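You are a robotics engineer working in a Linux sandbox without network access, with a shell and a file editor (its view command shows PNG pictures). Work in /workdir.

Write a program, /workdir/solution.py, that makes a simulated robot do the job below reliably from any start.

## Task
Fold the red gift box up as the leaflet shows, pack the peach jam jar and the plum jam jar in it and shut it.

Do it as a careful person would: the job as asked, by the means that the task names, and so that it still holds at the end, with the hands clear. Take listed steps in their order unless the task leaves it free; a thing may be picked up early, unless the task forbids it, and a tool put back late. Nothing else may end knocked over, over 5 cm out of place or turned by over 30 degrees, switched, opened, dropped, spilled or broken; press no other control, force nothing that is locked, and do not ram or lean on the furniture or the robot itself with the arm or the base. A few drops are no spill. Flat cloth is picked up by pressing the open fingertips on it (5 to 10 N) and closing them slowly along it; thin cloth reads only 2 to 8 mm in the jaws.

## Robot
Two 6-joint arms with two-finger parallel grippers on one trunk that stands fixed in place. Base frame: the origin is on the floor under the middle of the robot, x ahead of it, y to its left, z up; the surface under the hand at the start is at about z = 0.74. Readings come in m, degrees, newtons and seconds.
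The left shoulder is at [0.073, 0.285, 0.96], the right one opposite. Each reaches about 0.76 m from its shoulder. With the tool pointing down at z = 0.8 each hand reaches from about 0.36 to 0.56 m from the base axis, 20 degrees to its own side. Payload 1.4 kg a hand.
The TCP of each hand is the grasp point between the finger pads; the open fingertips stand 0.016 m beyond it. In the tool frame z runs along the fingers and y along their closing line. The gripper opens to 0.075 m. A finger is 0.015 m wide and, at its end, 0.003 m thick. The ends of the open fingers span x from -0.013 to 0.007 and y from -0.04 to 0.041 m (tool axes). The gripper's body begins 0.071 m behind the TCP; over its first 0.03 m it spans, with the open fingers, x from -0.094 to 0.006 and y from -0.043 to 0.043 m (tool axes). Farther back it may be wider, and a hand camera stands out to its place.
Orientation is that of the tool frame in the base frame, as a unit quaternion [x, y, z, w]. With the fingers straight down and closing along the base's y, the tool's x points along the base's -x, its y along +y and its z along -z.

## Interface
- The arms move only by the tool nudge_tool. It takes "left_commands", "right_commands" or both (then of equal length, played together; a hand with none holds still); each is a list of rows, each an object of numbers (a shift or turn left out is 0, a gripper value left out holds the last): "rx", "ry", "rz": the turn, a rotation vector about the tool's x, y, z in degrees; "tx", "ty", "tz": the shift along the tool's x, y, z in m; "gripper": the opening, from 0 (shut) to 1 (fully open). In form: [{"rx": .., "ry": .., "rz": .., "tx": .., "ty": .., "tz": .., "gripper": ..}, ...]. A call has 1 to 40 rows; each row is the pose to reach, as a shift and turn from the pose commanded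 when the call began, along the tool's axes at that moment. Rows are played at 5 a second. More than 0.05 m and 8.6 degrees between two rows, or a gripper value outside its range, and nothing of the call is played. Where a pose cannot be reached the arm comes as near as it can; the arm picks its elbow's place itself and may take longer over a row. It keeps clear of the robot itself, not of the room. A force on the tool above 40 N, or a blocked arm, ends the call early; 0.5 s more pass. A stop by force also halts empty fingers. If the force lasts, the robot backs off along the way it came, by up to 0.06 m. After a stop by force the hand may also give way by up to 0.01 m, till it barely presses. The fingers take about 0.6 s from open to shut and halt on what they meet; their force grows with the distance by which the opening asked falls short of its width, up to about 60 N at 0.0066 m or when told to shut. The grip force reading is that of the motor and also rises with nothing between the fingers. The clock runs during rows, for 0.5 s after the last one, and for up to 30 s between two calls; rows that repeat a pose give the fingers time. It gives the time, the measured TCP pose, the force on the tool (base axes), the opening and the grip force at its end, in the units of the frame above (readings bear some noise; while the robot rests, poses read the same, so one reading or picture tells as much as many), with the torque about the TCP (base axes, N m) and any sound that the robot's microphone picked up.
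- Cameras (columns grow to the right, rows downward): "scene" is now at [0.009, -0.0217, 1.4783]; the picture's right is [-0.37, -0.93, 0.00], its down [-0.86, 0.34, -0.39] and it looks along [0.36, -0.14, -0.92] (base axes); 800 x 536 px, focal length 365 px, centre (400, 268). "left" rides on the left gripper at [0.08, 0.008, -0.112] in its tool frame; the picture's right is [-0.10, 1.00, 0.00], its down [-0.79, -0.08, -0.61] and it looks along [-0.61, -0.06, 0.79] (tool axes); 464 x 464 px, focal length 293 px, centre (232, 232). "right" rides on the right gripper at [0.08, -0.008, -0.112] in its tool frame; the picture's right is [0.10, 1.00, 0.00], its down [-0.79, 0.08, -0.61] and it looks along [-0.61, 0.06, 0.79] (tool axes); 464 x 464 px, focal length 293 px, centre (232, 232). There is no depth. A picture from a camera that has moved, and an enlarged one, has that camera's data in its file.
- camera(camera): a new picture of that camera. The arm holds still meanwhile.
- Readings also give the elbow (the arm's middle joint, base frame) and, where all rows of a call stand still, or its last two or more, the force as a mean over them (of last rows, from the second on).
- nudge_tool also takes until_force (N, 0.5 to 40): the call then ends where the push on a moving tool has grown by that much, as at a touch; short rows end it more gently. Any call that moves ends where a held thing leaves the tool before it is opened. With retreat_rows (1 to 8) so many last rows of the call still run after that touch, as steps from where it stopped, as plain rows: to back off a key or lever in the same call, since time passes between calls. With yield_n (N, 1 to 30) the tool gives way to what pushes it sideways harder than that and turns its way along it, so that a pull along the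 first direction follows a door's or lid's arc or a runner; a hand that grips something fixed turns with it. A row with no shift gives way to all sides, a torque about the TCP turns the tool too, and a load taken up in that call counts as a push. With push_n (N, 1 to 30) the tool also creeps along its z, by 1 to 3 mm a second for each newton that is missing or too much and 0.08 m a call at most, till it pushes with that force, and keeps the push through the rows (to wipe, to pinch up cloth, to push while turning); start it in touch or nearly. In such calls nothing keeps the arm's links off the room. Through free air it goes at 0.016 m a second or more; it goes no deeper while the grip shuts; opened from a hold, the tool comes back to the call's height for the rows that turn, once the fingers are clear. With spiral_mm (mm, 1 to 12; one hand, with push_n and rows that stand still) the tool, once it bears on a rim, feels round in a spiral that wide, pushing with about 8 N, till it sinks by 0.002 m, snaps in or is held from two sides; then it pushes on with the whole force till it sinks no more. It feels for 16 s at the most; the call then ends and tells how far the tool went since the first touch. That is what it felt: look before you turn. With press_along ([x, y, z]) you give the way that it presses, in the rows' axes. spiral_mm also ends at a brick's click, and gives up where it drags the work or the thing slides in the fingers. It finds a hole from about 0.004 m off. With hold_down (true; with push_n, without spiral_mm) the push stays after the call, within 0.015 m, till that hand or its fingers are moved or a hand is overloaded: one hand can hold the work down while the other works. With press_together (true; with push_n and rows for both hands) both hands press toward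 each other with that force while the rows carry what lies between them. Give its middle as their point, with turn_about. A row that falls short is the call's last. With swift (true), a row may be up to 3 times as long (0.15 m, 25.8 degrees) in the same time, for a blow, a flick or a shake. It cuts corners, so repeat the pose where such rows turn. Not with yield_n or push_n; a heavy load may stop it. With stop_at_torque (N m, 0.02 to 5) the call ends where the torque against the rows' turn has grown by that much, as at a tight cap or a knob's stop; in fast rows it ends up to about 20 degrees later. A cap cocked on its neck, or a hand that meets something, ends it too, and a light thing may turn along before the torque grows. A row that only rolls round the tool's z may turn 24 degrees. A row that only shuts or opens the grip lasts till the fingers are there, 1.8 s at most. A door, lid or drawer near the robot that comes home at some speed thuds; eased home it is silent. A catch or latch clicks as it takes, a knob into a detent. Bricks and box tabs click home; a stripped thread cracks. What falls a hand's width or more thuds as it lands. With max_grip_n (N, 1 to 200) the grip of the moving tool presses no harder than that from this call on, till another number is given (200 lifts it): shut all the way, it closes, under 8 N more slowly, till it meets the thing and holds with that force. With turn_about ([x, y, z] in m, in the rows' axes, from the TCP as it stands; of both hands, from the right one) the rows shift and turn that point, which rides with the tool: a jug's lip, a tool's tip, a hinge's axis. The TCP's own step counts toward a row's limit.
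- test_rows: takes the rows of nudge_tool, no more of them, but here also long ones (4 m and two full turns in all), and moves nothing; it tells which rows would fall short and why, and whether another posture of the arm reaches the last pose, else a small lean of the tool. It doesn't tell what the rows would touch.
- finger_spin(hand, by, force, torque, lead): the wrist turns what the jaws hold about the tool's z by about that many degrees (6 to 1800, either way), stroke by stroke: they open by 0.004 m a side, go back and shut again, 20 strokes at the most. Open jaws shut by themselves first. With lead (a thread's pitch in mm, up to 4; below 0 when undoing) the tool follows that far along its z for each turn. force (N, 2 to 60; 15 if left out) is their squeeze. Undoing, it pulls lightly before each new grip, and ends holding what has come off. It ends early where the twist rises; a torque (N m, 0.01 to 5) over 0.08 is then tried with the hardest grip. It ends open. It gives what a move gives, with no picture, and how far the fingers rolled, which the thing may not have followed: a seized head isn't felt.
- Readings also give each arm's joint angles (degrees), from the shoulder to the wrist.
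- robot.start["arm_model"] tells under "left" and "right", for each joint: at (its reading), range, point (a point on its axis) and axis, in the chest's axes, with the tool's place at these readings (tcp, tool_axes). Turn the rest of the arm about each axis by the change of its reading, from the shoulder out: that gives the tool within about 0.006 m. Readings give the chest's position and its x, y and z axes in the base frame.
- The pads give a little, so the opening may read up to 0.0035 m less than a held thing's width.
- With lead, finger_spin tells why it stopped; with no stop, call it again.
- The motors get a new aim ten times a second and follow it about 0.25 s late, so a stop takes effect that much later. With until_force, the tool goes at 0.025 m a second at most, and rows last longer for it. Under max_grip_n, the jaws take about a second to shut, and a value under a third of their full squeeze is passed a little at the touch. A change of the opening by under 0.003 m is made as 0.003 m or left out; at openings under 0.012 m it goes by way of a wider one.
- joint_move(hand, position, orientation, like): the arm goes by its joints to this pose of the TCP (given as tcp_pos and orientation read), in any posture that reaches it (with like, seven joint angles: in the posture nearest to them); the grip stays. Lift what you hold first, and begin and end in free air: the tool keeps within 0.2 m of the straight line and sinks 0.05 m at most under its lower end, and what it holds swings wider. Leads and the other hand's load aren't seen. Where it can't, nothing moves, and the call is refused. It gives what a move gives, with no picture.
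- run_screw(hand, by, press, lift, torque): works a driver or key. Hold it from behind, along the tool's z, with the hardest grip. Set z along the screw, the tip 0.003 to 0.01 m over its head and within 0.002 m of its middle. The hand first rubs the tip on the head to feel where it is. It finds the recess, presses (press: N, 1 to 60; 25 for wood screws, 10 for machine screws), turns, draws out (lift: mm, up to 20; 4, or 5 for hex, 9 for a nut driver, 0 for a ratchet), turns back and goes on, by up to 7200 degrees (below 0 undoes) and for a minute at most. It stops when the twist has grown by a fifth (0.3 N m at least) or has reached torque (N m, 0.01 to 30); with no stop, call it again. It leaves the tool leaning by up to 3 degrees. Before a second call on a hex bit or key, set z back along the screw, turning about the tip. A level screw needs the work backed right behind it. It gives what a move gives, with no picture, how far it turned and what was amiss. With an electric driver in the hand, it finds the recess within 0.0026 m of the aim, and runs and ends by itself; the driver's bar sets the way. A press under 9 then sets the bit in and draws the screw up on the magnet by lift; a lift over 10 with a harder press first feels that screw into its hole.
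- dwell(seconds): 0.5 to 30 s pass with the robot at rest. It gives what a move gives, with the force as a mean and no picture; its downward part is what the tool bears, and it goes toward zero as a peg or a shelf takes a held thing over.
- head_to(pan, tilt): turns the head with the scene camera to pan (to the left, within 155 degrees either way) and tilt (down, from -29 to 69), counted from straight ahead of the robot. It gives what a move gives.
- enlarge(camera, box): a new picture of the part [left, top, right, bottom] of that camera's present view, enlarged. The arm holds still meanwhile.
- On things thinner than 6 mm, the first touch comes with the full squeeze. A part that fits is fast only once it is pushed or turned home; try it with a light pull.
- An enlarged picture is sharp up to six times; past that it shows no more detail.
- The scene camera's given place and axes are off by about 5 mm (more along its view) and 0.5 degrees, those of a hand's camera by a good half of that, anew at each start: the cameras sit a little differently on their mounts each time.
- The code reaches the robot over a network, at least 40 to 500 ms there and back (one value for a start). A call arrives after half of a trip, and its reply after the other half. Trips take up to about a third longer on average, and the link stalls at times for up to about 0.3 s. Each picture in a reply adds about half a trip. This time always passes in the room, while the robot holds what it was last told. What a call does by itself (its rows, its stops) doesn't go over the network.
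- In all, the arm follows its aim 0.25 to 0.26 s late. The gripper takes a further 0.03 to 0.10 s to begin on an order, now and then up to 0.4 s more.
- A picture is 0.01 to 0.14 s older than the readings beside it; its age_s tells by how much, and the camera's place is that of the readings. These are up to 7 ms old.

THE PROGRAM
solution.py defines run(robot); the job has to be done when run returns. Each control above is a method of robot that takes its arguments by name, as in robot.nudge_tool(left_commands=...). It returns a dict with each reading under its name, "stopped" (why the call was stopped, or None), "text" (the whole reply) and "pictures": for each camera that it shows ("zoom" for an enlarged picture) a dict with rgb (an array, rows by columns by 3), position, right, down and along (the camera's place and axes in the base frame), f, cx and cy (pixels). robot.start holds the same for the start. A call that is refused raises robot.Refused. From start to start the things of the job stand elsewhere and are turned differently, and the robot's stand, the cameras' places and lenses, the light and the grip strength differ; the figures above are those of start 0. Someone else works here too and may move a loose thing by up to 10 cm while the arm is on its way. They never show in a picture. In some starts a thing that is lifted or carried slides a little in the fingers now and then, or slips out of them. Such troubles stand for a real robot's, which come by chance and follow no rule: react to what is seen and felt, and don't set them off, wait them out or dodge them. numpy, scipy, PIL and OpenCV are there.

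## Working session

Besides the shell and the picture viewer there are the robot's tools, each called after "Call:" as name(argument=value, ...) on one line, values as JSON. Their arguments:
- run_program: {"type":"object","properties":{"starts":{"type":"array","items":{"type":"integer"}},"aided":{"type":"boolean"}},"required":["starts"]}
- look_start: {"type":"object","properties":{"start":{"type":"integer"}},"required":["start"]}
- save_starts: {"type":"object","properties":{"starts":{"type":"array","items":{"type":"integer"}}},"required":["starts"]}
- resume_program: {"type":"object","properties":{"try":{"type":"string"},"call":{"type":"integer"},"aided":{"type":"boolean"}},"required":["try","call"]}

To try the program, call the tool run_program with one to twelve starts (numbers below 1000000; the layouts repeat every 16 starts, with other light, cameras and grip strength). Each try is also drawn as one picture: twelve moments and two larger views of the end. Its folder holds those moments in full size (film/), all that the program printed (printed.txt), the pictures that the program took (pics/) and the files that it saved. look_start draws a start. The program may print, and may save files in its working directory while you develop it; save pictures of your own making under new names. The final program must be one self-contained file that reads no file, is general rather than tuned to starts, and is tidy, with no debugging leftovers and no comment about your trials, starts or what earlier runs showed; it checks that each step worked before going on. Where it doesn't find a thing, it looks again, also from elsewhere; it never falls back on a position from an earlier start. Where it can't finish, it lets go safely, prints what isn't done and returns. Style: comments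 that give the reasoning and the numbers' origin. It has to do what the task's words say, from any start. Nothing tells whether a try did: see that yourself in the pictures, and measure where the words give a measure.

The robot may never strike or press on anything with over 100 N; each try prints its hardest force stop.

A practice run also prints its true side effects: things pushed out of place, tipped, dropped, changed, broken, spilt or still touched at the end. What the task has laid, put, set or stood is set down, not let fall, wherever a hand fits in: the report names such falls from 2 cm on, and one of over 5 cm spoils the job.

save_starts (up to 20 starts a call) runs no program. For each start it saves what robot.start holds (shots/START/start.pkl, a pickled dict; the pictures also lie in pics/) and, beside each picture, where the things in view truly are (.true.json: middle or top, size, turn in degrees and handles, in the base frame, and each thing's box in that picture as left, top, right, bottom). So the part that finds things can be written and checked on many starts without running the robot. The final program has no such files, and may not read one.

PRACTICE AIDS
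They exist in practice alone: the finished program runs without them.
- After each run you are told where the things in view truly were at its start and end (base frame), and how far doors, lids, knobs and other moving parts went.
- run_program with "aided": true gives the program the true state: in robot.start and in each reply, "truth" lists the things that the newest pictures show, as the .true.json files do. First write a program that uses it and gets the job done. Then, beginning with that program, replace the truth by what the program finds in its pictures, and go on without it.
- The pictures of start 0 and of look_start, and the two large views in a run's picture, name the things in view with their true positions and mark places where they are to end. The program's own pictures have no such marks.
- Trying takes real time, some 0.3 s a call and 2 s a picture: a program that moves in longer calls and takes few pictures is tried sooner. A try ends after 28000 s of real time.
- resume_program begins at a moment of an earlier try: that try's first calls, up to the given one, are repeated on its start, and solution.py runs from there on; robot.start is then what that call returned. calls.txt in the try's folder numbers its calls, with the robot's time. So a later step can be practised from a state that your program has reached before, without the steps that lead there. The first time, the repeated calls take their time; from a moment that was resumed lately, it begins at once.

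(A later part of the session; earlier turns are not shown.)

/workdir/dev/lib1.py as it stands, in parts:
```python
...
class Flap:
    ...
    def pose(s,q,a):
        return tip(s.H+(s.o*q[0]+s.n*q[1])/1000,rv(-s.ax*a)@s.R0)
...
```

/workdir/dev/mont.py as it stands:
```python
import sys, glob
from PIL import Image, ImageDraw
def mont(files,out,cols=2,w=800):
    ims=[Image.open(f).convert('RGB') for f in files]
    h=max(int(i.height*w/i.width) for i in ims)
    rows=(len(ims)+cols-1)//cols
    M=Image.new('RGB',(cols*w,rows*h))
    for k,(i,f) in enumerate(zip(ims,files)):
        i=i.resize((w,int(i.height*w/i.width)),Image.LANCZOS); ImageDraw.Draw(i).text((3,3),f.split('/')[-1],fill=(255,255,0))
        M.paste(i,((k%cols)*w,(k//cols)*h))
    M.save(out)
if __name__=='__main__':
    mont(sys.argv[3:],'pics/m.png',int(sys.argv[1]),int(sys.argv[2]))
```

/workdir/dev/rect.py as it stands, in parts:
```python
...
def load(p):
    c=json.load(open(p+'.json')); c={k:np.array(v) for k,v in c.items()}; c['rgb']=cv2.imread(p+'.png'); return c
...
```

```bash
cd /workdir; ls runs; d=$(ls -d runs/*start2 | tail -1); cut -c1-120 $d/log.txt | head -30; python3 dev/mont.py 6 300 $(ls $d/pics/*right.png | head -18)
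```

```text
002_start1
003_start2
004_start2
005_start2
006_start2
007_start2
008_start2
009_start10
009_start13
009_start2
 r t 9.2 tip [-40.5  92.   74. ] err [0.7 1.7 2.2] rot [-0.1 -0.3 -0. ] F [ 1.7 -4.  -0.3] w 0.0751 |  | box [0. 0. 1.] 
 r t 12.7 tip [-113.6   -9.1   76.2] err [ 1.   0.9 -0.4] rot [ 0.1 -0.1  0.3] F [ 0.7 -0.1  0.5] w 0.0751 |  | box [0. 
 r t 14.9 tip [-23.   70.5  78.4] err [-1.8 -0.7 -2.5] rot [-0.1  0.1  0.3] F [-1.5  2.2  0.2] w 0.0751 |  | box [0. 0. 
 r t 25.3 tip [52.1 73.4 80.4] err [ 1.   0.2 -1. ] rot [ 0.1  0.2 -0.3] F [ 0.5  0.  -0.3] w 0.0751 |  | box [0. 0. 1.]
 r t 29.7 tip [ 74.4 -67.6 123.7] err [ 0.5  0.7 -2.7] rot [-0.2  0.2  0. ] F [0.3 1.6 0.2] w 0.0751 |  | box [0. 0. 1.]
 r t 36.0 tip [-91.1  20.3  98.1] err [-0.3  0.9  1.1] rot [ 0.1 -0.4  0.2] F [-0.5  2.   0.4] w 0.0751 |  | box [0. 0. 
 r t 41.3 tip [ 44.9 -30.2 117.7] err [ 0.9  0.2 -2. ] rot [-0.2  0.3 -0.3] F [-0.4  1.2  0.4] w 0.0751 |  | box [0. 0. 
 r t 44.5 tip [-69.8  -0.5 109.4] err [1.9 1.6 2. ] rot [-0.  -0.3  0.1] F [ 2.  -0.5 -0.3] w 0.0751 |  | box [0. 0. 1.]
 r t 49.6 tip [117.4   3.9  86.3] err [-0.2 -0.9 -2.2] rot [-0.1  0.3 -0.1] F [-0.6  0.7  0.3] w 0.0751 |  | box [0. 0. 
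 r t 52.0 tip [ 86.4  68.9 100.5] err [-1.2  0.1  1. ] rot [-0.2 -0.   0.3] F [ 0.2 -0.6  0.3] w 0.0751 |  | box [0. 0. 
 r t 54.9 tip [116.6  82.6  97.1] err [ 0.2 -0.6 -1.4] rot [-0.3  0.5  0.1] F [-0.2  0.2 -0.6] w 0.0751 |  | box [0. 0. 
 r t 63.0 tip [  6.9 -68.  105.3] err [ 1.5 -0.1 -1.5] rot [-0.2  0.2  0.2] F [ 1.  -0.6 -0.1] w 0.0751 |  | box [0. 0. 
 r t 65.7 tip [ 66.4  19.2 123.8] err [-1.3 -1.5 -1.2] rot [ 0.   0.9 -0. ] F [-0.7  0.8  0.4] w 0.0751 |  | box [0. 0. 
 r t 67.9 tip [118.7 -30.8 136.8] err [ 0.1  1.2 -2.2] rot [-0.4  0.1  0. ] F [-0.4  0.7 -1.3] w 0.0751 |  | box [0. 0. 
 r t 70.4 tip [ 97.  -15.  117.5] err [ 0.6  0.8 -0.8] rot [ 0.2  0.2 -0.2] F [-0.2 -1.3  0.1] w 0.0751 |  | box [0. 0. 
 r t 75.0 tip [ 78.3 -60.3  82. ] err [ 0.1  0.1 -1.9] rot [-0.4  0.2 -0.4] F [-1.3  0.  -1. ] w 0.0751 |  | box [0. 0. 
 r t 79.0 tip [ -7.1 -25.9 109.6] err [ 0.2 -0.1 -1. ] rot [-0.  -0.3  0.1] F [-0.2 -0.4  0.7] w 0.0751 |  | box [0. 0. 
 r t 83.0 tip [ 80.1 -72.1 135. ] err [-1.1  0.7 -1.2] rot [-0.2  0.1  0.1] F [ 0.5 -1.2 -0.1] w 0.0751 |  | box [0. 0. 
 r t 85.9 tip [142.  108.9  72.6] err [ 0.3 -0.6  2. ] rot [-0.5 -0.1 -0.1] F [-0.6 -1.2 -0.2] w 0.0751 |  | box [0. 0. 
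 r t 91.4 tip [ 33.2 -46.8 115.6] err [ 1.4 -0.4 -3.1] rot [-0.3  0.6 -0. ] F [ 1.1  0.3 -0.9] w 0.0751 |  | box [0. 0. 
 r t 94.5 tip [ 38.6 -13.  126. ] err [ 0.1 -0.1 -0.8] rot [-0.2 -0.2 -0.2] F [ 0.2 -0.4  0.1] w 0.0751 |  | box [0. 0. 
 r t 96.3 tip [  9.9 -83.9 111.5] err [ 0.2  0.9 -0.8] rot [-0.3  0.3 -0.3] F [-1.5 -0.1  1.3] w 0.0751 |  | box [0. 0. 
 l t 105.4 tip [-48.2  74.8 101.8] err [1.2 0.8 2.9] rot [ 0.2 -0.3 -0.3] F [-2.  -3.4  0.2] w 0.0751 |  | box [0. 0. 1.
 l t 111.1 tip [-143.    22.7  136.8] err [-0.7 -0.3 -1.8] rot [-0.   0.2  0.1] F [1.  2.7 0.1] w 0.0751 |  | box [0. 0.
 l t 116.5 tip [-84.3   0.3 105.4] err [ 0.4 -1.   1.2] rot [ 0.4 -0.3 -0.2] F [0.9 0.5 0.9] w 0.0751 |  | box [0. 0. 1.
 l t 120.6 tip [-90.8  13.1  86.7] err [-1.2 -0.2 -0.9] rot [ 0.1  0.4 -0.2] F [-0.4  0.2 -0.8] w 0.0751 |  | box [0. 0.
 l t 124.1 tip [ 18.  -55.  124.8] err [-1.7  0.6  1.4] rot [ 0.1 -0.4  0.1] F [-1.  -1.5 -0.3] w 0.0751 |  | box [0. 0.
 l t 127.3 tip [-73.9 -42.5  78.5] err [-0.5  1.1  1.4] rot [-0.2  0.   0.1] F [-2.1 -2.9 -0.8] w 0.0751 |  | box [0. 0.
 l t 132.2 tip [-59.  -38.9 111. ] err [-0.5 -0.6 -1.3] rot [ 0.3  0.2 -0.1] F [0.7 0.1 0.1] w 0.0751 |  | box [0. 0. 1.
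 l t 135.4 tip [-108.1  -63.9  134.5] err [ 0.6 -1.9 -0.2] rot [ 0.2  0.1 -0.1] F [ 1.   0.5 -0.6] w 0.0751 |  | box [0.
```

View /workdir/pics/m.png

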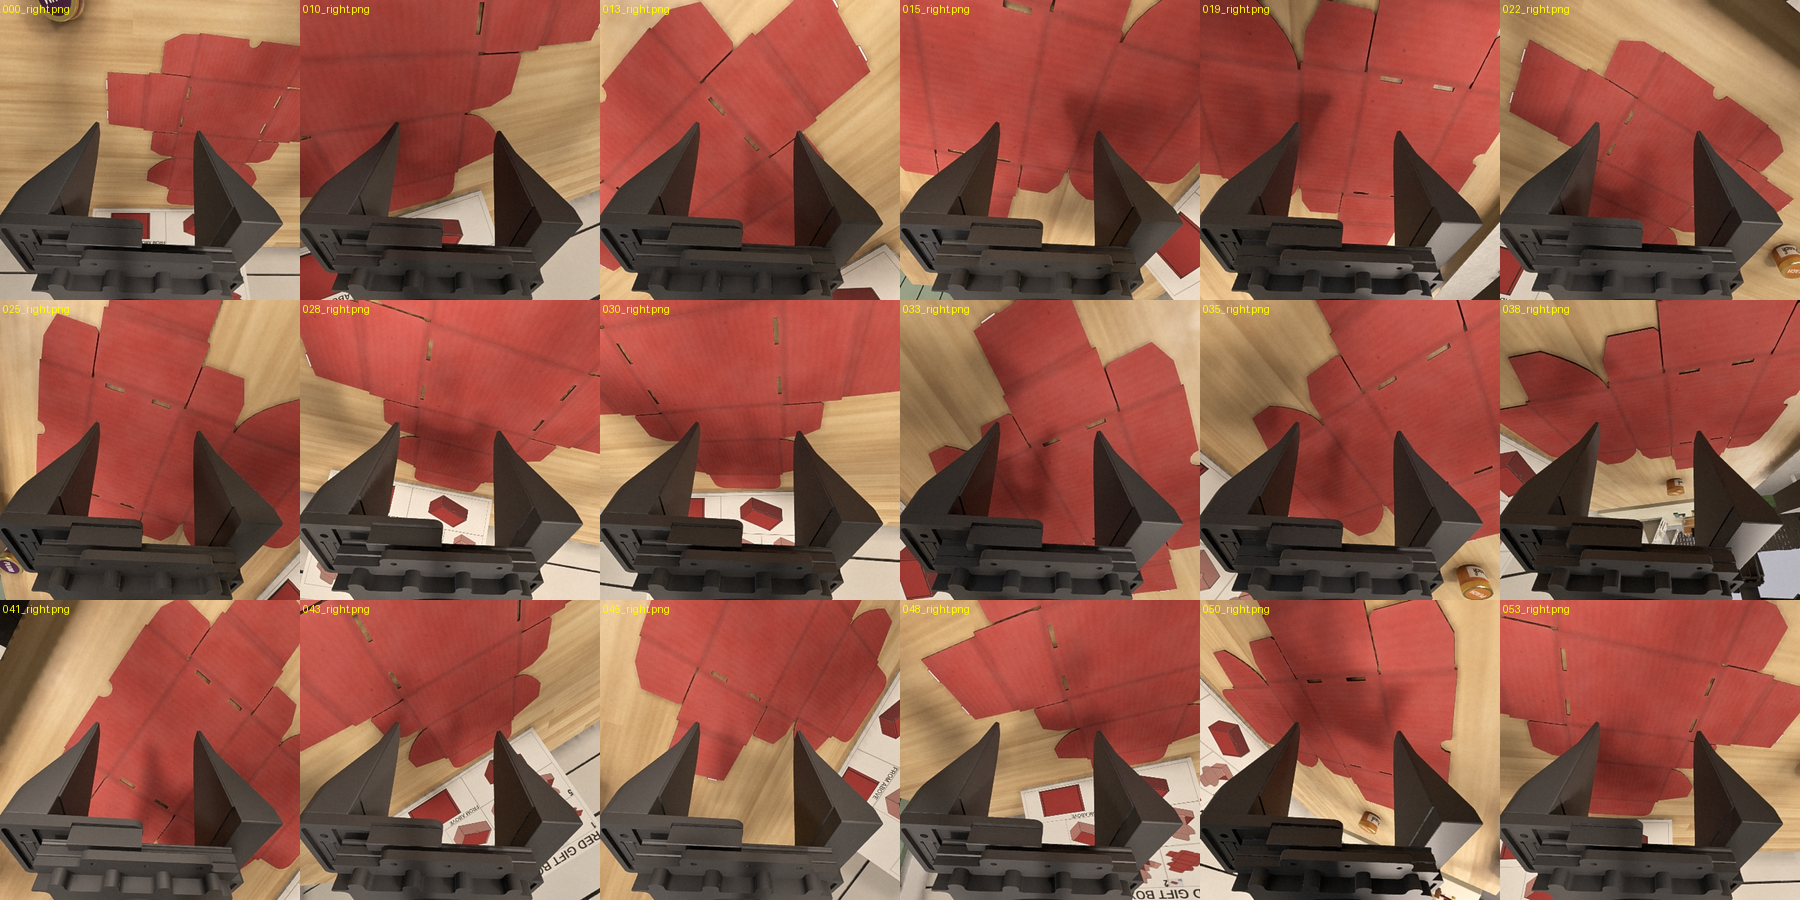

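```bash
cd /workdir; cat > dev/rect2.py <<'EOF'
import pickle, numpy as np, cv2
D,T=pickle.load(open('runs/009_start2/data.pkl','rb'))
b=T['red gift box']; a=np.radians(b['yaw']); ex=np.array([np.cos(a),np.sin(a),0]); ey=np.array([-np.sin(a),np.cos(a),0]); c0=np.array(b['centre']); c0[2]=.743
S=3.6
u,v=np.meshgrid(np.arange(-250*S,250*S)/S/1000, np.arange(310*S,-135*S,-1)/S/1000)
out=np.zeros(u.shape+(3,),np.uint8)
for k in (1,2,3,4,5):
    c=D[k][1]
    P=c0+u[...,None]*ex+v[...,None]*ey-c['position']
    z=P@c['along']; mx=(P@c['right'])/z*c['f']+c['cx']; my=(P@c['down'])/z*c['f']+c['cy']
    im=cv2.remap(np.ascontiguousarray(c['rgb']),mx.astype('f4'),my.astype('f4'),cv2.INTER_CUBIC)
    m=(mx>2)&(mx<c['rgb'].shape[1]-3)&(my>2)&(my<c['rgb'].shape[0]-3); out[m]=im[m]
f=out.astype(float)+4; red=(f[...,0]/f[...,1]>1.75).astype(np.uint8)
red=cv2.morphologyEx(red,cv2.MORPH_OPEN,np.ones((3,3)))
cs,h=cv2.findContours(red,cv2.RETR_CCOMP,cv2.CHAIN_APPROX_NONE)
np.set_printoptions(linewidth=200,suppress=True)
for c in sorted(cs,key=len,reverse=True)[:5]:
    p=cv2.approxPolyDP(c,1.8,True)[:,0]; print(' '.join(f'({x/S-250:.1f},{310-y/S:.1f})' for x,y in p)); print()
cv2.imwrite('pics/m.png',out[...,::-1])
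EOF
python3 dev/rect2.py
```

```text
(-235.8,55.0) (-235.8,45.6) (-237.8,43.9) (-236.7,41.4) (-236.7,26.1) (-238.3,24.7) (-236.7,24.2) (-236.9,23.1) (-235.6,21.7) (-235.3,-9.7) (-235.6,-14.2) (-237.8,-15.8) (-236.4,-17.2) (-236.1,-32.5) (-236.4,-33.6) (-238.1,-34.7) (-235.3,-37.2) (-235.3,-46.1) (-228.3,-47.5) (-225.0,-46.9) (-220.0,-47.8) (-219.2,-46.7) (-214.2,-48.1) (-212.2,-48.1) (-211.7,-47.2) (-211.4,-48.1) (-209.4,-47.5) (-207.5,-48.3) (-202.8,-47.8) (-200.8,-48.6) (-196.4,-48.6) (-193.9,-48.1) (-192.2,-48.9) (-186.7,-48.6) (-183.1,-49.4) (-178.3,-48.9) (-176.1,-49.7) (-163.9,-50.0) (-163.1,-50.6) (-163.1,-53.9) (-162.2,-54.4) (-149.4,-54.2) (-149.2,-53.6) (-143.3,-54.4) (-131.9,-54.4) (-133.3,-55.3) (-139.2,-55.3) (-143.1,-59.2) (-142.8,-101.7) (-139.7,-104.4) (-136.9,-105.3) (-132.8,-108.3) (-123.6,-112.8) (-118.1,-116.4) (-92.2,-118.1) (-91.1,-120.3) (-66.9,-119.7) (-66.1,-120.3) (-52.5,-120.3) (-51.4,-119.7) (-50.6,-120.3) (-47.5,-120.3) (-47.2,-119.7) (-45.8,-120.3) (-36.4,-120.3) (-36.1,-119.7) (-32.8,-120.3) (-31.7,-119.4) (-30.3,-120.3) (-16.7,-120.0) (-16.1,-119.4) (-11.7,-120.0) (-10.0,-114.7) (-6.4,-110.8) (0.3,-108.6) (5.0,-110.6) (8.9,-114.4) (10.6,-120.0) (20.0,-119.4) (21.1,-120.0) (24.4,-119.4) (34.7,-120.0) (35.8,-119.2) (37.2,-120.0) (39.2,-120.0) (39.4,-119.2) (42.2,-120.0) (66.1,-119.7) (66.9,-119.2) (67.8,-119.7) (87.2,-119.7) (88.1,-119.2) (89.7,-119.7) (90.0,-118.3) (91.9,-117.2) (116.9,-115.3) (141.1,-101.4) (141.1,-58.6) (137.8,-54.7) (136.1,-53.9) (130.3,-53.9) (130.3,-53.3) (137.5,-53.3) (140.0,-52.5) (160.3,-53.3) (161.1,-49.2) (177.2,-48.6) (180.8,-47.8) (199.2,-47.5) (203.6,-46.4) (209.2,-46.9) (211.7,-45.8) (212.8,-46.7) (215.8,-46.7) (217.5,-45.6) (231.4,-45.8) (231.9,-45.3) (231.9,-35.8) (234.7,-33.3) (232.8,-31.9) (232.8,-15.8) (233.9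,-14.4) (231.9,-12.8) (231.7,23.3) (234.2,26.4) (233.3,26.1) (232.5,26.9) (232.2,43.1) (233.6,44.7) (231.4,46.1) (231.4,55.8) (189.2,58.1) (160.3,58.6) (159.2,63.1) (134.2,63.1) (133.6,63.6) (134.7,64.7) (136.7,64.7) (140.0,69.2) (139.7,111.4) (115.0,125.6) (89.7,126.9) (86.9,130.0) (81.7,129.7) (80.6,130.6) (82.2,132.2) (87.5,132.2) (88.9,133.3) (91.7,133.3) (94.4,134.4) (95.8,135.8) (100.0,136.9) (106.7,141.4) (118.6,151.9) (128.3,163.6) (137.8,177.8) (137.5,211.7) (80.0,232.2) (79.4,238.6) (77.5,239.4) (74.7,239.2) (74.2,240.0) (73.9,280.0) (72.5,286.9) (67.5,294.4) (60.6,299.2) (52.2,300.8) (-59.4,301.1) (-67.2,299.4) (-74.2,294.7) (-79.2,286.9) (-80.6,279.4) (-80.3,240.3) (-81.7,239.4) (-84.4,239.4) (-85.8,238.3) (-86.4,232.2) (-143.6,211.7) (-143.3,177.5) (-135.3,165.6) (-123.1,150.8) (-119.2,147.2) (-117.2,146.7) (-112.8,141.7) (-111.1,140.6) (-109.4,140.8) (-107.2,138.1) (-103.9,135.8) (-103.1,136.7) (-101.1,136.4) (-100.6,134.4) (-98.6,133.9) (-97.8,134.7) (-95.0,133.3) (-94.2,133.6) (-93.6,131.9) (-91.4,133.1) (-89.7,131.4) (-86.1,131.1) (-85.8,130.0) (-91.9,129.7) (-93.6,126.7) (-119.4,125.3) (-144.2,111.4) (-144.2,71.7) (-143.6,67.5) (-139.7,63.6) (-140.3,62.8) (-163.1,62.5) (-163.9,61.9) (-164.4,58.1) (-203.1,56.9)

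(89.7,-54.2) (90.3,-52.8) (95.6,-52.2) (97.5,-53.3) (126.7,-52.8) (129.4,-53.6) (99.2,-54.7)

(-89.4,-13.3) (-85.6,-14.4) (-85.3,-34.7) (-86.4,-36.9) (-89.4,-36.9) (-90.0,-35.6) (-90.0,-13.9)

(86.9,-13.3) (87.5,-13.9) (87.8,-30.6) (87.2,-36.7) (83.1,-35.8) (83.1,-14.2)

(83.6,45.6) (87.2,45.0) (86.9,22.8) (84.2,22.8) (82.8,23.6) (82.8,45.0)
```

View /workdir/pics/m.png

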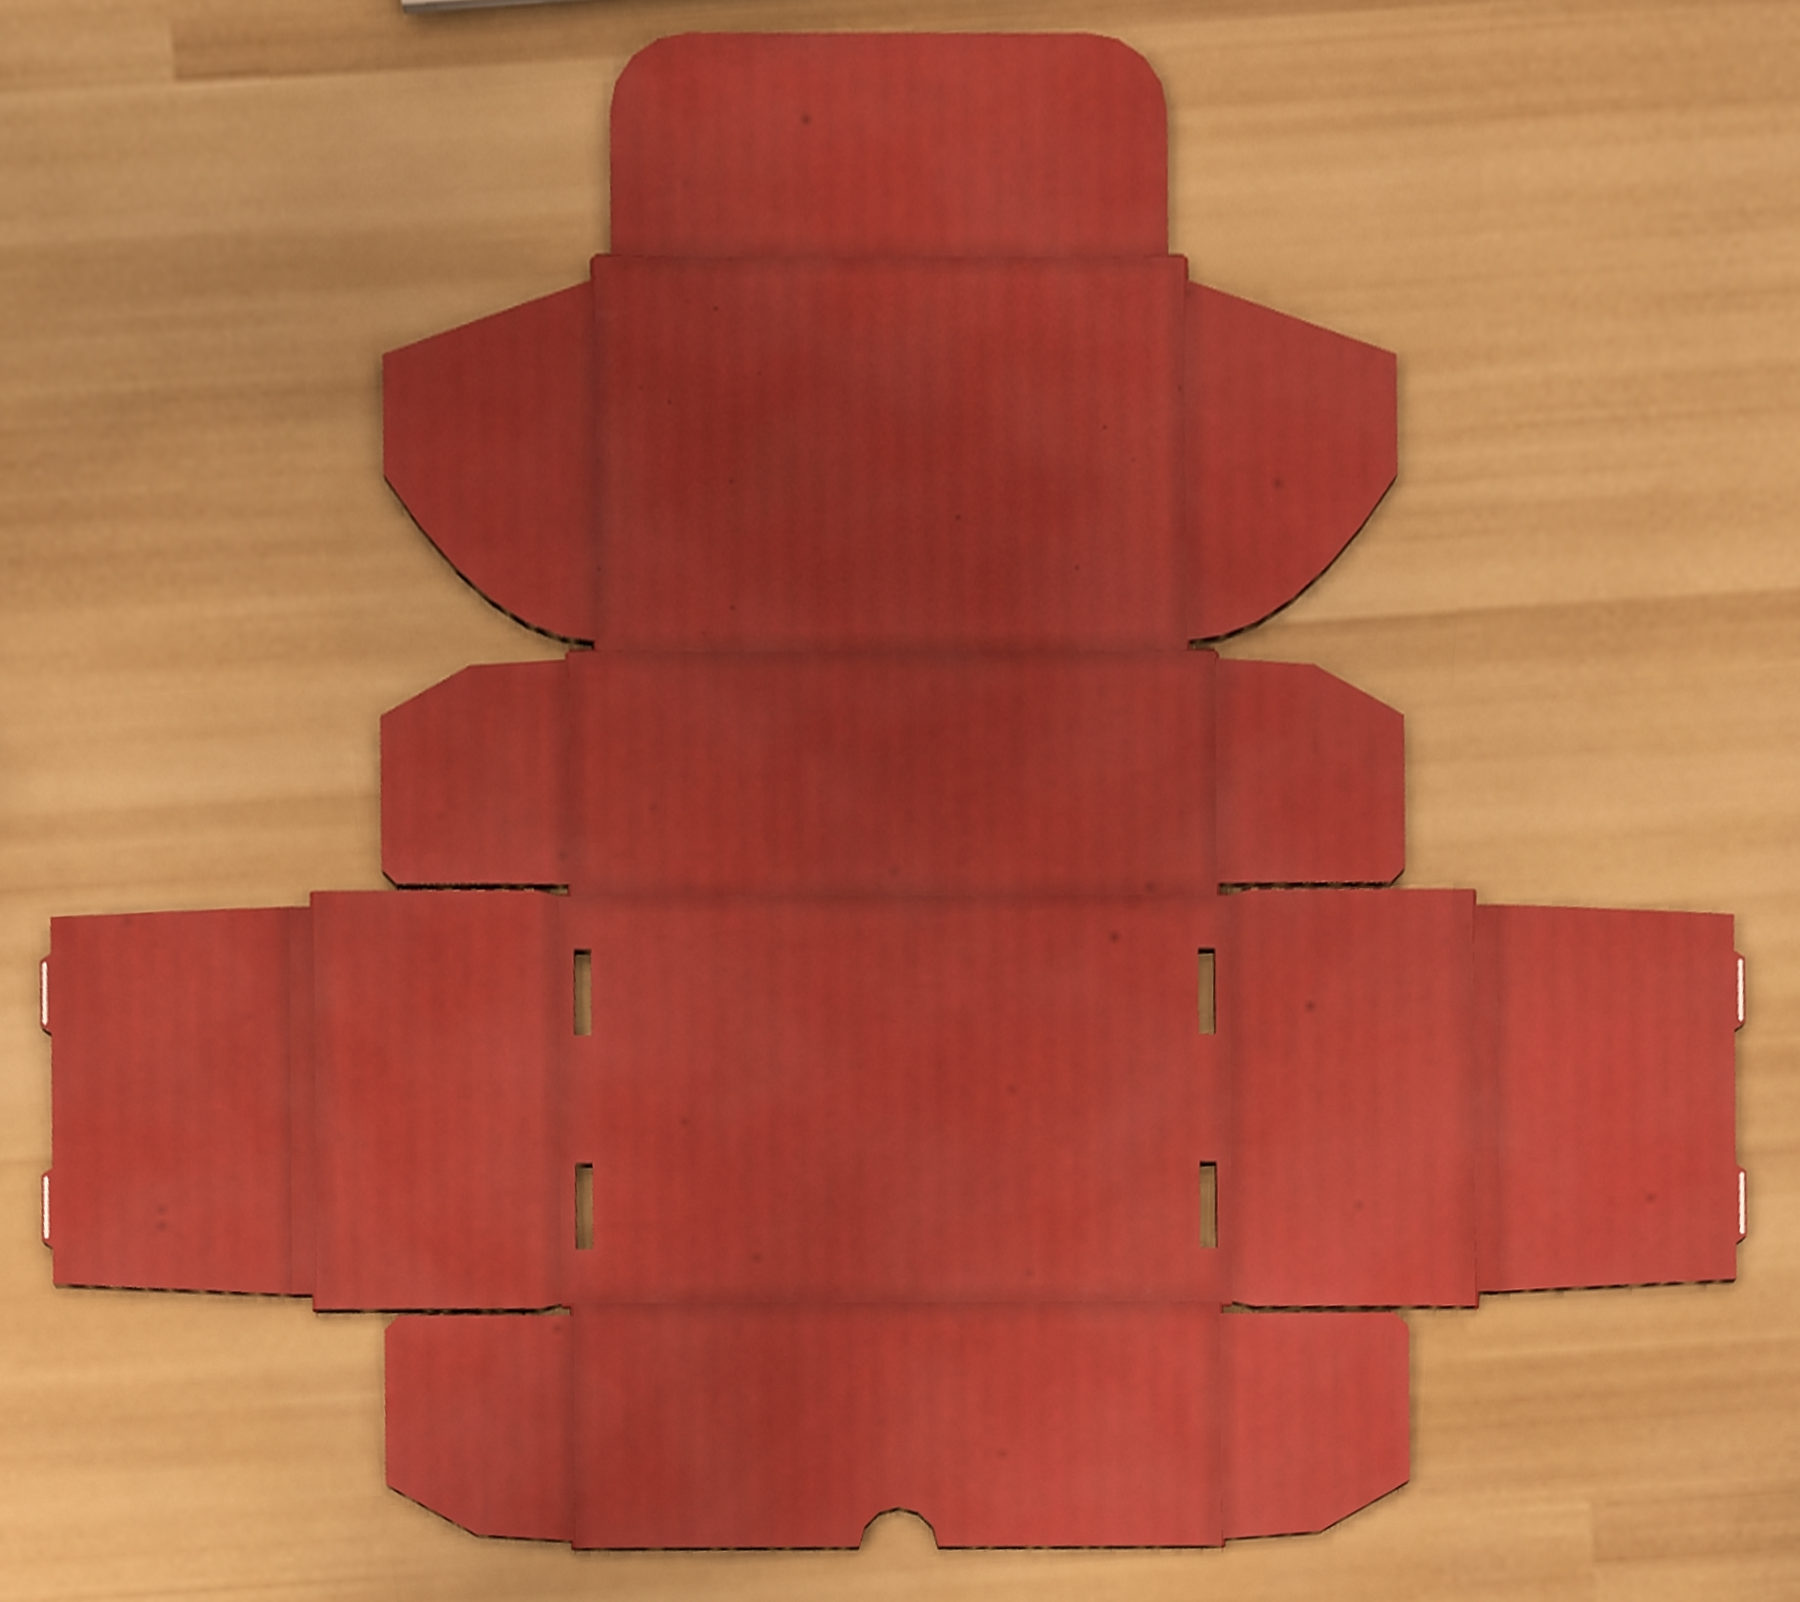

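```bash
cd /workdir
cat > dev/model.py <<'EOF'
import numpy as np, cv2
from scipy.spatial.transform import Rotation as Rot
X,Y,Z=np.eye(3)
def turn(axis,deg): return Rot.from_rotvec(np.radians(deg)*np.asarray(axis,float)).as_matrix()
CARD=3.0
def mirrored(half): return half+[(-u,v) for u,v in half[::-1]]
def panel_table():
    ear=[(90,59.5),(138,59.5),(142,63.5),(142,106.5),(117.3,120.7),(90,122.3)]
    P=[('floor',None,(0,0),X,mirrored([(93.3,-56.5),(93.3,56.5)])),
       ('front','floor',(0,-56.5),-X,mirrored([(90,-56.5),(90,-124.4),(11,-124.4),(9.3,-119),(5.5,-115),(0.1,-113.3)])),
       ('back','floor',(0,56.5),X,mirrored([(90,56.5),(90,124.6)])),
       ('lid','back',(0,124.6),X,mirrored([(82.3,124.6),(82.3,234.3)])),
       ('tuck','lid',(0,234.3),X,mirrored([(77.2,234.3),(77.2,275),(75.9,282.4),(70.8,290),(63.9,294.8),(55.8,296.5)]))]
    for s,t in ((1,'R'),(-1,'L')):
        m=lambda pts,k=1:[(s*u,k*v) for u,v in pts]
        P+=[('fear'+t,'front',(90*s,0),-s*Y,m(ear,-1)),('bear'+t,'back',(90*s,0),-s*Y,m(ear)),
            ('outer'+t,'floor',(93.3*s,0),-s*Y,m([(93.3,-58.3),(161.3,-58.3),(161.3,58.3),(93.3,58.3)])),
            ('top'+t,'outer'+t,(161.3*s,0),-s*Y,m([(161.3,-54),(168.1,-53.7),(168.1,53.7),(161.3,54)])),
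            ('inner'+t,'top'+t,(168.1*s,0),-s*Y,m([(168.1,-53.7),(233.6,-50.6),(233.6,50.6),(168.1,53.7)])),
            ('wing'+t,'lid',(82*s,0),-s*Y,m([(82,127.2),(91,128.3),(100,131.5),(108.5,136.8),(121,147),(131.5,160),(140.6,173.2),(140.6,207.2),(82,228)]))]
    return P
PANELS=panel_table(); NAMES=[p[0] for p in PANELS]; IDX={n:i for i,n in enumerate(NAMES)}; NP=len(PANELS)
PARENT=[IDX.get(p[1]) for p in PANELS]
HINGE=np.array([(*p[2],CARD/2) for p in PANELS]); AXIS=np.array([p[3] for p in PANELS])
CARRIES=np.eye(NP,dtype=bool)
for i in range(1,NP): CARRIES[:,i]|=CARRIES[:,PARENT[i]]
SLOTS=[[(s*84.2,k*18),(s*88.6,k*18),(s*88.6,k*41),(s*84.2,k*41)] for s in (1,-1) for k in (1,-1)]
MAP0=np.array([250,140]); MAPS=2
def panel_map():
    M=np.full((450*MAPS,500*MAPS),255,np.uint8)
    for i,p in enumerate(PANELS): cv2.fillPoly(M,[np.round((np.array(p[4])+MAP0)*MAPS*8).astype(np.int32)],i,shift=3)
    return M
MAP=panel_map()
def which_panel(uv):
    ij=np.clip(np.round((uv+MAP0)*MAPS),0,[MAP.shape[1]-1,MAP.shape[0]-1]).astype(int)
    return MAP[ij[...,1],ij[...,0]]
def edge_samples(step=4):
    S=[]
    for i,poly,hole in [(i,p[4],False) for i,p in enumerate(PANELS)]+[(0,s,True) for s in SLOTS]:
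        poly=np.array(poly,float); nxt=np.roll(poly,-1,0)
        ccw=np.sign(np.sum(poly[:,0]*nxt[:,1]-poly[:,1]*nxt[:,0]))*(-1 if hole else 1)
        for a,b in zip(poly,nxt):
            L=np.linalg.norm(b-a)
            if L<4: continue
            t=(b-a)/L; n=ccw*np.array([t[1],-t[0]]); k=max(1,int(L/step))
            for f in (np.arange(k)+.5)/k:
                q=a+(b-a)*f; other=which_panel(q+n*.8)
                joined=not hole and other!=255 and other!=i and (PARENT[other]==i or PARENT[i]==other)
                S.append((i,*q,*t,*n,max(i,other) if joined else 0))
    S=np.array(S); z=np.zeros(len(S))
    return S[:,0].astype(int),np.c_[S[:,1:3],z+CARD/2],np.c_[S[:,3:5],z],np.c_[S[:,5:7],z],S[:,7].astype(int)
E_PANEL,E_POINT,E_ALONG,E_OUT,E_FOLD=edge_samples()
def frames(pose,ang):
    """pose=(x,y,yaw); returns R,t taking flat blank coordinates to the base frame"""
    R=np.zeros((NP,3,3)); t=np.zeros((NP,3)); R[0]=turn(Z,pose[2]); t[0]=(pose[0],pose[1],pose[3] if len(pose)>3 else 740)
    r=Rot.from_rotvec(AXIS*np.radians(ang)[:,None]).as_matrix()
    for i in range(1,NP):
        j=PARENT[i]; R[i]=R[j]@r[i]; t[i]=t[j]+R[j]@(HINGE[i]-r[i]@HINGE[i])
    return R,t
def hits(R,t,eye,P):
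    """for each panel and each ray eye->P: fraction of the ray at which it is hit, inf if not"""
    e=np.einsum('kji,kj->ki',R,eye-t); d=np.einsum('kji,nj->kni',R,P-eye)
    face=np.where(e[:,2]>CARD/2,CARD,0)
    with np.errstate(all='ignore'): f=(face-e[:,2])[:,None]/d[...,2]
    f=np.nan_to_num(f,nan=-1,posinf=-1,neginf=-1)
    uv=e[:,None,:2]+f[...,None]*d[...,:2]
    return np.where((which_panel(uv)==np.arange(NP)[:,None])&(f>0),f,np.inf)
class View:
    def __init__(s,pic):
        s.rgb=np.ascontiguousarray(pic['rgb']); s.f,s.c=pic['f'],np.array([pic['cx'],pic['cy']])-.5
        s.eye=np.array(pic['position'])*1000; s.R=Rot.from_matrix(np.c_[pic['right'],pic['down'],pic['along']]).as_matrix()
        g=cv2.GaussianBlur(s.rgb.astype('f4'),(0,0),.6)
        s.red=(g[...,0]-g[...,1])/(g[...,0]+g[...,1]+12); s.h,s.w=s.red.shape; s.g=g
    def project(s,P):
        q=(P-s.eye)@s.R; z=np.maximum(q[...,2:],1e-3)
        return q[...,:2]/z*s.f+s.c,q[...,2]
    def ray(s,px): return np.concatenate([(px-s.c)/s.f,np.ones(px.shape[:-1]+(1,))],-1)@s.R.T
    def sample(s,img,px): return cv2.remap(img,px[...,0].astype('f4'),px[...,1].astype('f4'),cv2.INTER_LINEAR,borderMode=cv2.BORDER_REPLICATE)
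def visible_edges(v,R,t):
    Rn=R[E_PANEL]; mid=np.einsum('nij,nj->ni',Rn,E_POINT)+t[E_PANEL]; nrm=Rn[:,:,2]
    out=np.einsum('nij,nj->ni',Rn,E_OUT); along=np.einsum('nij,nj->ni',Rn,E_ALONG)
    to=v.eye-mid; to/=np.linalg.norm(to,axis=1)[:,None]; facing=(to*nrm).sum(1)
    P=mid+nrm*np.sign(facing)[:,None]*CARD/2
    px,z=v.project(P); d=v.project(P+along)[0]-px; n=np.c_[d[:,1],-d[:,0]]/np.maximum(np.linalg.norm(d,axis=1),1e-9)[:,None]
    n*=np.sign(((v.project(P+out)[0]-px)*n).sum(1))[:,None]
    ok=(z>40)&(px>3).all(1)&(px[:,0]<v.w-4)&(px[:,1]<v.h-4)&(np.abs(facing)>.12)
    i=np.flatnonzero(ok)
    ok[i]=hits(R,t,v.eye,(P-out*1.)[i]).min(0)>1-2/z[i]
    i=np.flatnonzero(ok)
    bare=np.isinf(hits(R,t,v.eye,v.eye+v.ray(px[i]+n[i]*3)*z[i,None]).min(0))
    strip=((to*out).sum(1)*CARD*v.f/z>1.5)&(E_FOLD==0)
    ok[i]=bare|strip[i]
    return np.flatnonzero(ok),P[ok],px[ok],n[ok],z[ok]
def find_edges(v,px,n,reach):
    k=np.arange(-reach-2,reach+3); line=px[:,None]+n[:,None]*k[:,None]
    p=v.sample(v.red,line); drop=p[:,:-2]-p[:,2:]
    good=(drop[:,1:-1]>=drop[:,:-2])&(drop[:,1:-1]>drop[:,2:])&(drop[:,1:-1]>.07)&(p[:,:-4]>.27)
    out=v.sample(v.g,line)[:,4:]; 
    cost=np.where(good,np.abs(k[2:-2]),np.inf); j=cost.argmin(1); r=np.arange(len(j))
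    a,b,c=drop[r,j],drop[r,j+1],drop[r,j+2]
    return k[j+2]+np.clip(.5*(a-c)/np.minimum(a-2*b+c,-1e-6),-.5,.5),np.isfinite(cost[r,j])
def gradient(v,P,px,n,z):
    """px of edge motion along n per mm of point motion"""
    return (np.c_[n*v.f,-((px-v.c)*n).sum(1)]/z[:,None])@v.R.T
def draw(v,R,t,scale=1):
    im=cv2.resize(v.rgb,None,fx=scale,fy=scale,interpolation=cv2.INTER_CUBIC); i,P,px,n,z=visible_edges(v,R,t)
    d,ok=find_edges(v,px,n,3)
    for p,o in zip(px,ok): cv2.circle(im,tuple(np.round(((p+.5)*scale-.5)*16).astype(int).tolist()),16,(0,255,0) if o else (0,120,255),-1,shift=4)
    return im[...,::-1]
EOF
cat > dev/pnp.py <<'EOF'
import sys,pickle; sys.path.insert(0,'dev')
from model import *
np.set_printoptions(precision=1,suppress=True,linewidth=200)
def pnp(v,R,t,hand):
    eye0,R0=v.eye.copy(),v.R.copy(); x=np.zeros(6); pr=np.diag(1/np.array([8,8,8,.08,.08,.08])**2)
    piv=eye0+R0[:,2]*150
    for reach in (25,25,18,12,8,5,3,3,3):
        i,P,px,n,z=visible_edges(v,R,t)
        d,ok=find_edges(v,px,n,reach)
        if hand:
            o=v.sample(v.g,(px+n*(d+5)[:,None])[:,None])[:,0]; ok&=~((o[:,0]<1.15*o[:,2]+5)&(o[:,0]<120))
            ok&=px[:,1]<320
        g=gradient(v,P,px,n,z); J=-np.c_[g,np.cross(P-piv,g)]
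        sg=max(.7,reach/4); w=ok/(1+(d/sg)**2)/sg**2
        H=J.T@(J*w[:,None])+pr; x=x+np.linalg.solve(H,J.T@(w*d)-pr@x)
        Q=Rot.from_rotvec(x[3:]).as_matrix(); v.R=Q@R0; v.eye=piv+Q@(eye0-piv)+x[:3]
    return x,ok.sum(),len(ok),np.median(d[ok]),np.std(d[ok]),H,piv
if __name__=='__main__':
  out={}
  for st in (2,13,10):
    D,T=pickle.load(open(f'runs/009_start{st}/data.pkl','rb')); b=T['red gift box']
    R,t=frames((b['centre'][0]*1000,b['centre'][1]*1000,b['yaw']),np.zeros(NP)); ims=[]; out[st]=[]
    for d in D:
        v=View(d[1]); hand=d[0] in('left','right'); x,a,bb,m,s,H,piv=pnp(v,R,t,hand)
        if st==2 and (not hand or d[0]=='right'): print(d[0],x[:3],np.degrees(x[3:]),a,bb,round(m,2),round(s,2),np.sqrt(np.diag(np.linalg.inv(H)))[:3], d[2][d[0]+'_joint angles'] if hand else '')
        if hand: ims.append(draw(v,R,t)); out[st].append((d[0],d[2],d[1],v.eye,v.R,H,piv,a,bb,s))
    if st==2: cv2.imwrite('pics/m.png',np.vstack([np.hstack(ims[i*4:i*4+4]) for i in range(2)]))
  pickle.dump(out,open('dev/pnp.pkl','wb'))
EOF
time python3 dev/pnp.py
```

```text
scene [-5.6  6.1  1.7] [-0.4 -0.  -0.4] 419 420 -0.05 0.23 [1.1 2.3 1.2] 
zoom [-3.9  6.2 -1.8] [-0.5 -0.1 -0.4] 459 466 0.02 0.4 [0.4 0.9 0.5] 
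zoom [ 0.3 10.   2.3] [-0.8  0.4 -0.4] 124 131 0.02 1.0 [1.1 1.5 1.5] 
zoom [-2.1  4.8 -0.4] [-0.3  0.1 -0.4] 128 131 0.12 0.88 [1.1 1.3 1.5] 
zoom [-3.5  3.7 -1.2] [-0.3  0.  -0.3] 130 134 0.05 0.69 [1.1 2.3 0.6] 
zoom [-4.8  6.8 -3.2] [-0.5 -0.2 -0.4] 194 195 0.04 0.51 [0.4 0.9 0.5] 
right [ 1.6 -3.7 -2.3] [-0.2  1.6 -2.9] 144 186 0.07 0.59 [0.2 0.3 0.3] [24.4, 57.5, 0.0, 55.6, 52.2, 75.6, 30.9]
right [ 4.9 -6.  -1.8] [-1.9  0.3 -3.3] 126 363 0.06 0.61 [0.4 0.3 0.3] [35.5, 58.7, 0.0, 54.4, 66.9, 75.7, 82.4]
right [ 2.8 -8.6 -2.5] [-0.   1.  -2.8] 124 212 0.01 0.54 [0.2 0.4 0.5] [26.7, 51.2, 0.0, 64.2, 63.7, 89.7, 110.1]
right [-1.4 -6.7 -1.8] [-0.4  1.1 -3.4] 119 276 0.06 0.6 [0.2 0.2 0.2] [30.0, 53.4, 0.0, 60.3, 67.7, 93.2, -62.6]
right [ 1.4 -2.4 -1.8] [-0.5  0.4 -3.3] 194 456 -0.01 0.38 [0.5 0.3 0.2] [31.1, 34.6, 0.0, 85.0, 70.5, 89.8, 5.7]
right [ 5.1 -8.2 -2.6] [-1.3  1.  -3.2] 138 337 0.03 0.42 [0.3 0.2 0.2] [32.0, 54.3, 0.0, 57.1, 70.4, 76.6, 111.4]
right [ 1.2 -3.4 -3.4] [ 0.2  0.7 -3.2] 213 312 0.05 0.43 [0.2 0.4 0.2] [35.6, 22.6, 0.0, 101.5, 44.2, 103.0, 26.1]
right [ 3.5 -6.5 -3.1] [-0.1  0.5 -2.9] 190 264 0.09 0.43 [0.3 0.4 0.3] [42.7, 50.4, 0.0, 57.5, 68.1, 104.8, 58.1]
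right [-1.9 -2.9 -2.3] [ 0.4  0.1 -3. ] 140 398 0.0 0.45 [0.2 0.3 0.2] [29.9, 40.9, 0.0, 84.6, 61.1, 104.6, -25.4]
right [-0.4 -2.2 -0.8] [-0.2  1.1 -3.2] 96 276 0.04 0.35 [0.4 0.4 0.2] [26.1, 54.7, 0.0, 54.3, 73.7, 99.1, -23.9]
right [-4.1 -1.8 -0.4] [ 0.2  2.2 -2.8] 311 361 0.03 0.38 [0.1 0.1 0.1] [10.4, 38.6, 0.0, 82.0, 52.5, 65.2, -62.4]
right [ 3.6 -4.4 -1. ] [-0.7  1.8 -3. ] 131 326 0.02 0.51 [0.5 0.6 1.1] [21.2, 25.1, 0.0, 111.5, 40.6, 63.0, 80.5]
right [ 0.8 -1.1 -1.5] [ 0.6  1.7 -2.8] 239 266 0.05 0.49 [0.2 0.5 0.3] [15.9, 15.1, 0.0, 116.4, 21.6, 78.3, 45.2]
right [ 1.1 -0.7 -0.8] [ 0.6  1.6 -2.7] 244 301 -0.01 0.32 [0.2 0.3 0.3] [4.8, 2.7, 0.0, 130.2, 27.4, 71.2, 72.0]
right [ 1.4 -3.6 -3.1] [ 0.6  0.6 -3. ] 215 248 0.06 0.48 [0.2 0.3 0.4] [24.6, 14.2, 0.0, 113.1, 37.0, 101.0, 46.5]
right [-0.  -5.2 -4.7] [ 0.7  1.5 -2.4] 317 411 0.06 0.4 [0.1 0.1 0.2] [43.2, 6.2, 0.0, 139.9, 4.6, 106.5, -28.1]
right [ 1.  -3.4 -2.6] [-0.4  0.9 -2.9] 184 321 0.05 0.43 [0.2 0.4 0.2] [34.3, 35.3, 0.0, 83.8, 54.2, 89.1, 29.2]
right [-2.  -3.4 -1. ] [-0.4  0.8 -3.3] 191 309 0.06 0.81 [0.3 0.2 0.3] [34.3, 22.4, 0.0, 98.2, 61.2, 87.1, -33.4]
right [-3.9 -2.1  0.1] [ 0.5  2.4 -2.7] 302 354 -0.02 0.42 [0.1 0.1 0.1] [4.3, 41.3, 0.0, 84.5, 45.4, 59.1, -70.8]
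right [ 3.  -5.4 -4.3] [ 0.5 -0.2 -2.8] 226 326 0.05 0.39 [0.1 0.4 0.3] [50.5, 35.4, 0.0, 89.9, 57.9, 126.6, 20.3]
right [-0.8 -5.3 -3.5] [ 0.2  0.5 -2.7] 240 378 0.03 0.33 [0.2 0.3 0.2] [45.5, 35.0, 0.0, 86.8, 56.4, 115.6, -22.9]
right [-0.3 -6.5 -3.3] [-0.6  1.  -3. ] 176 215 0.01 0.44 [0.2 0.4 0.4] [50.8, 22.9, 0.0, 104.1, 45.9, 99.1, -36.0]
real	0m7.780s
user	0m7.401s
sys	0m0.445s
```

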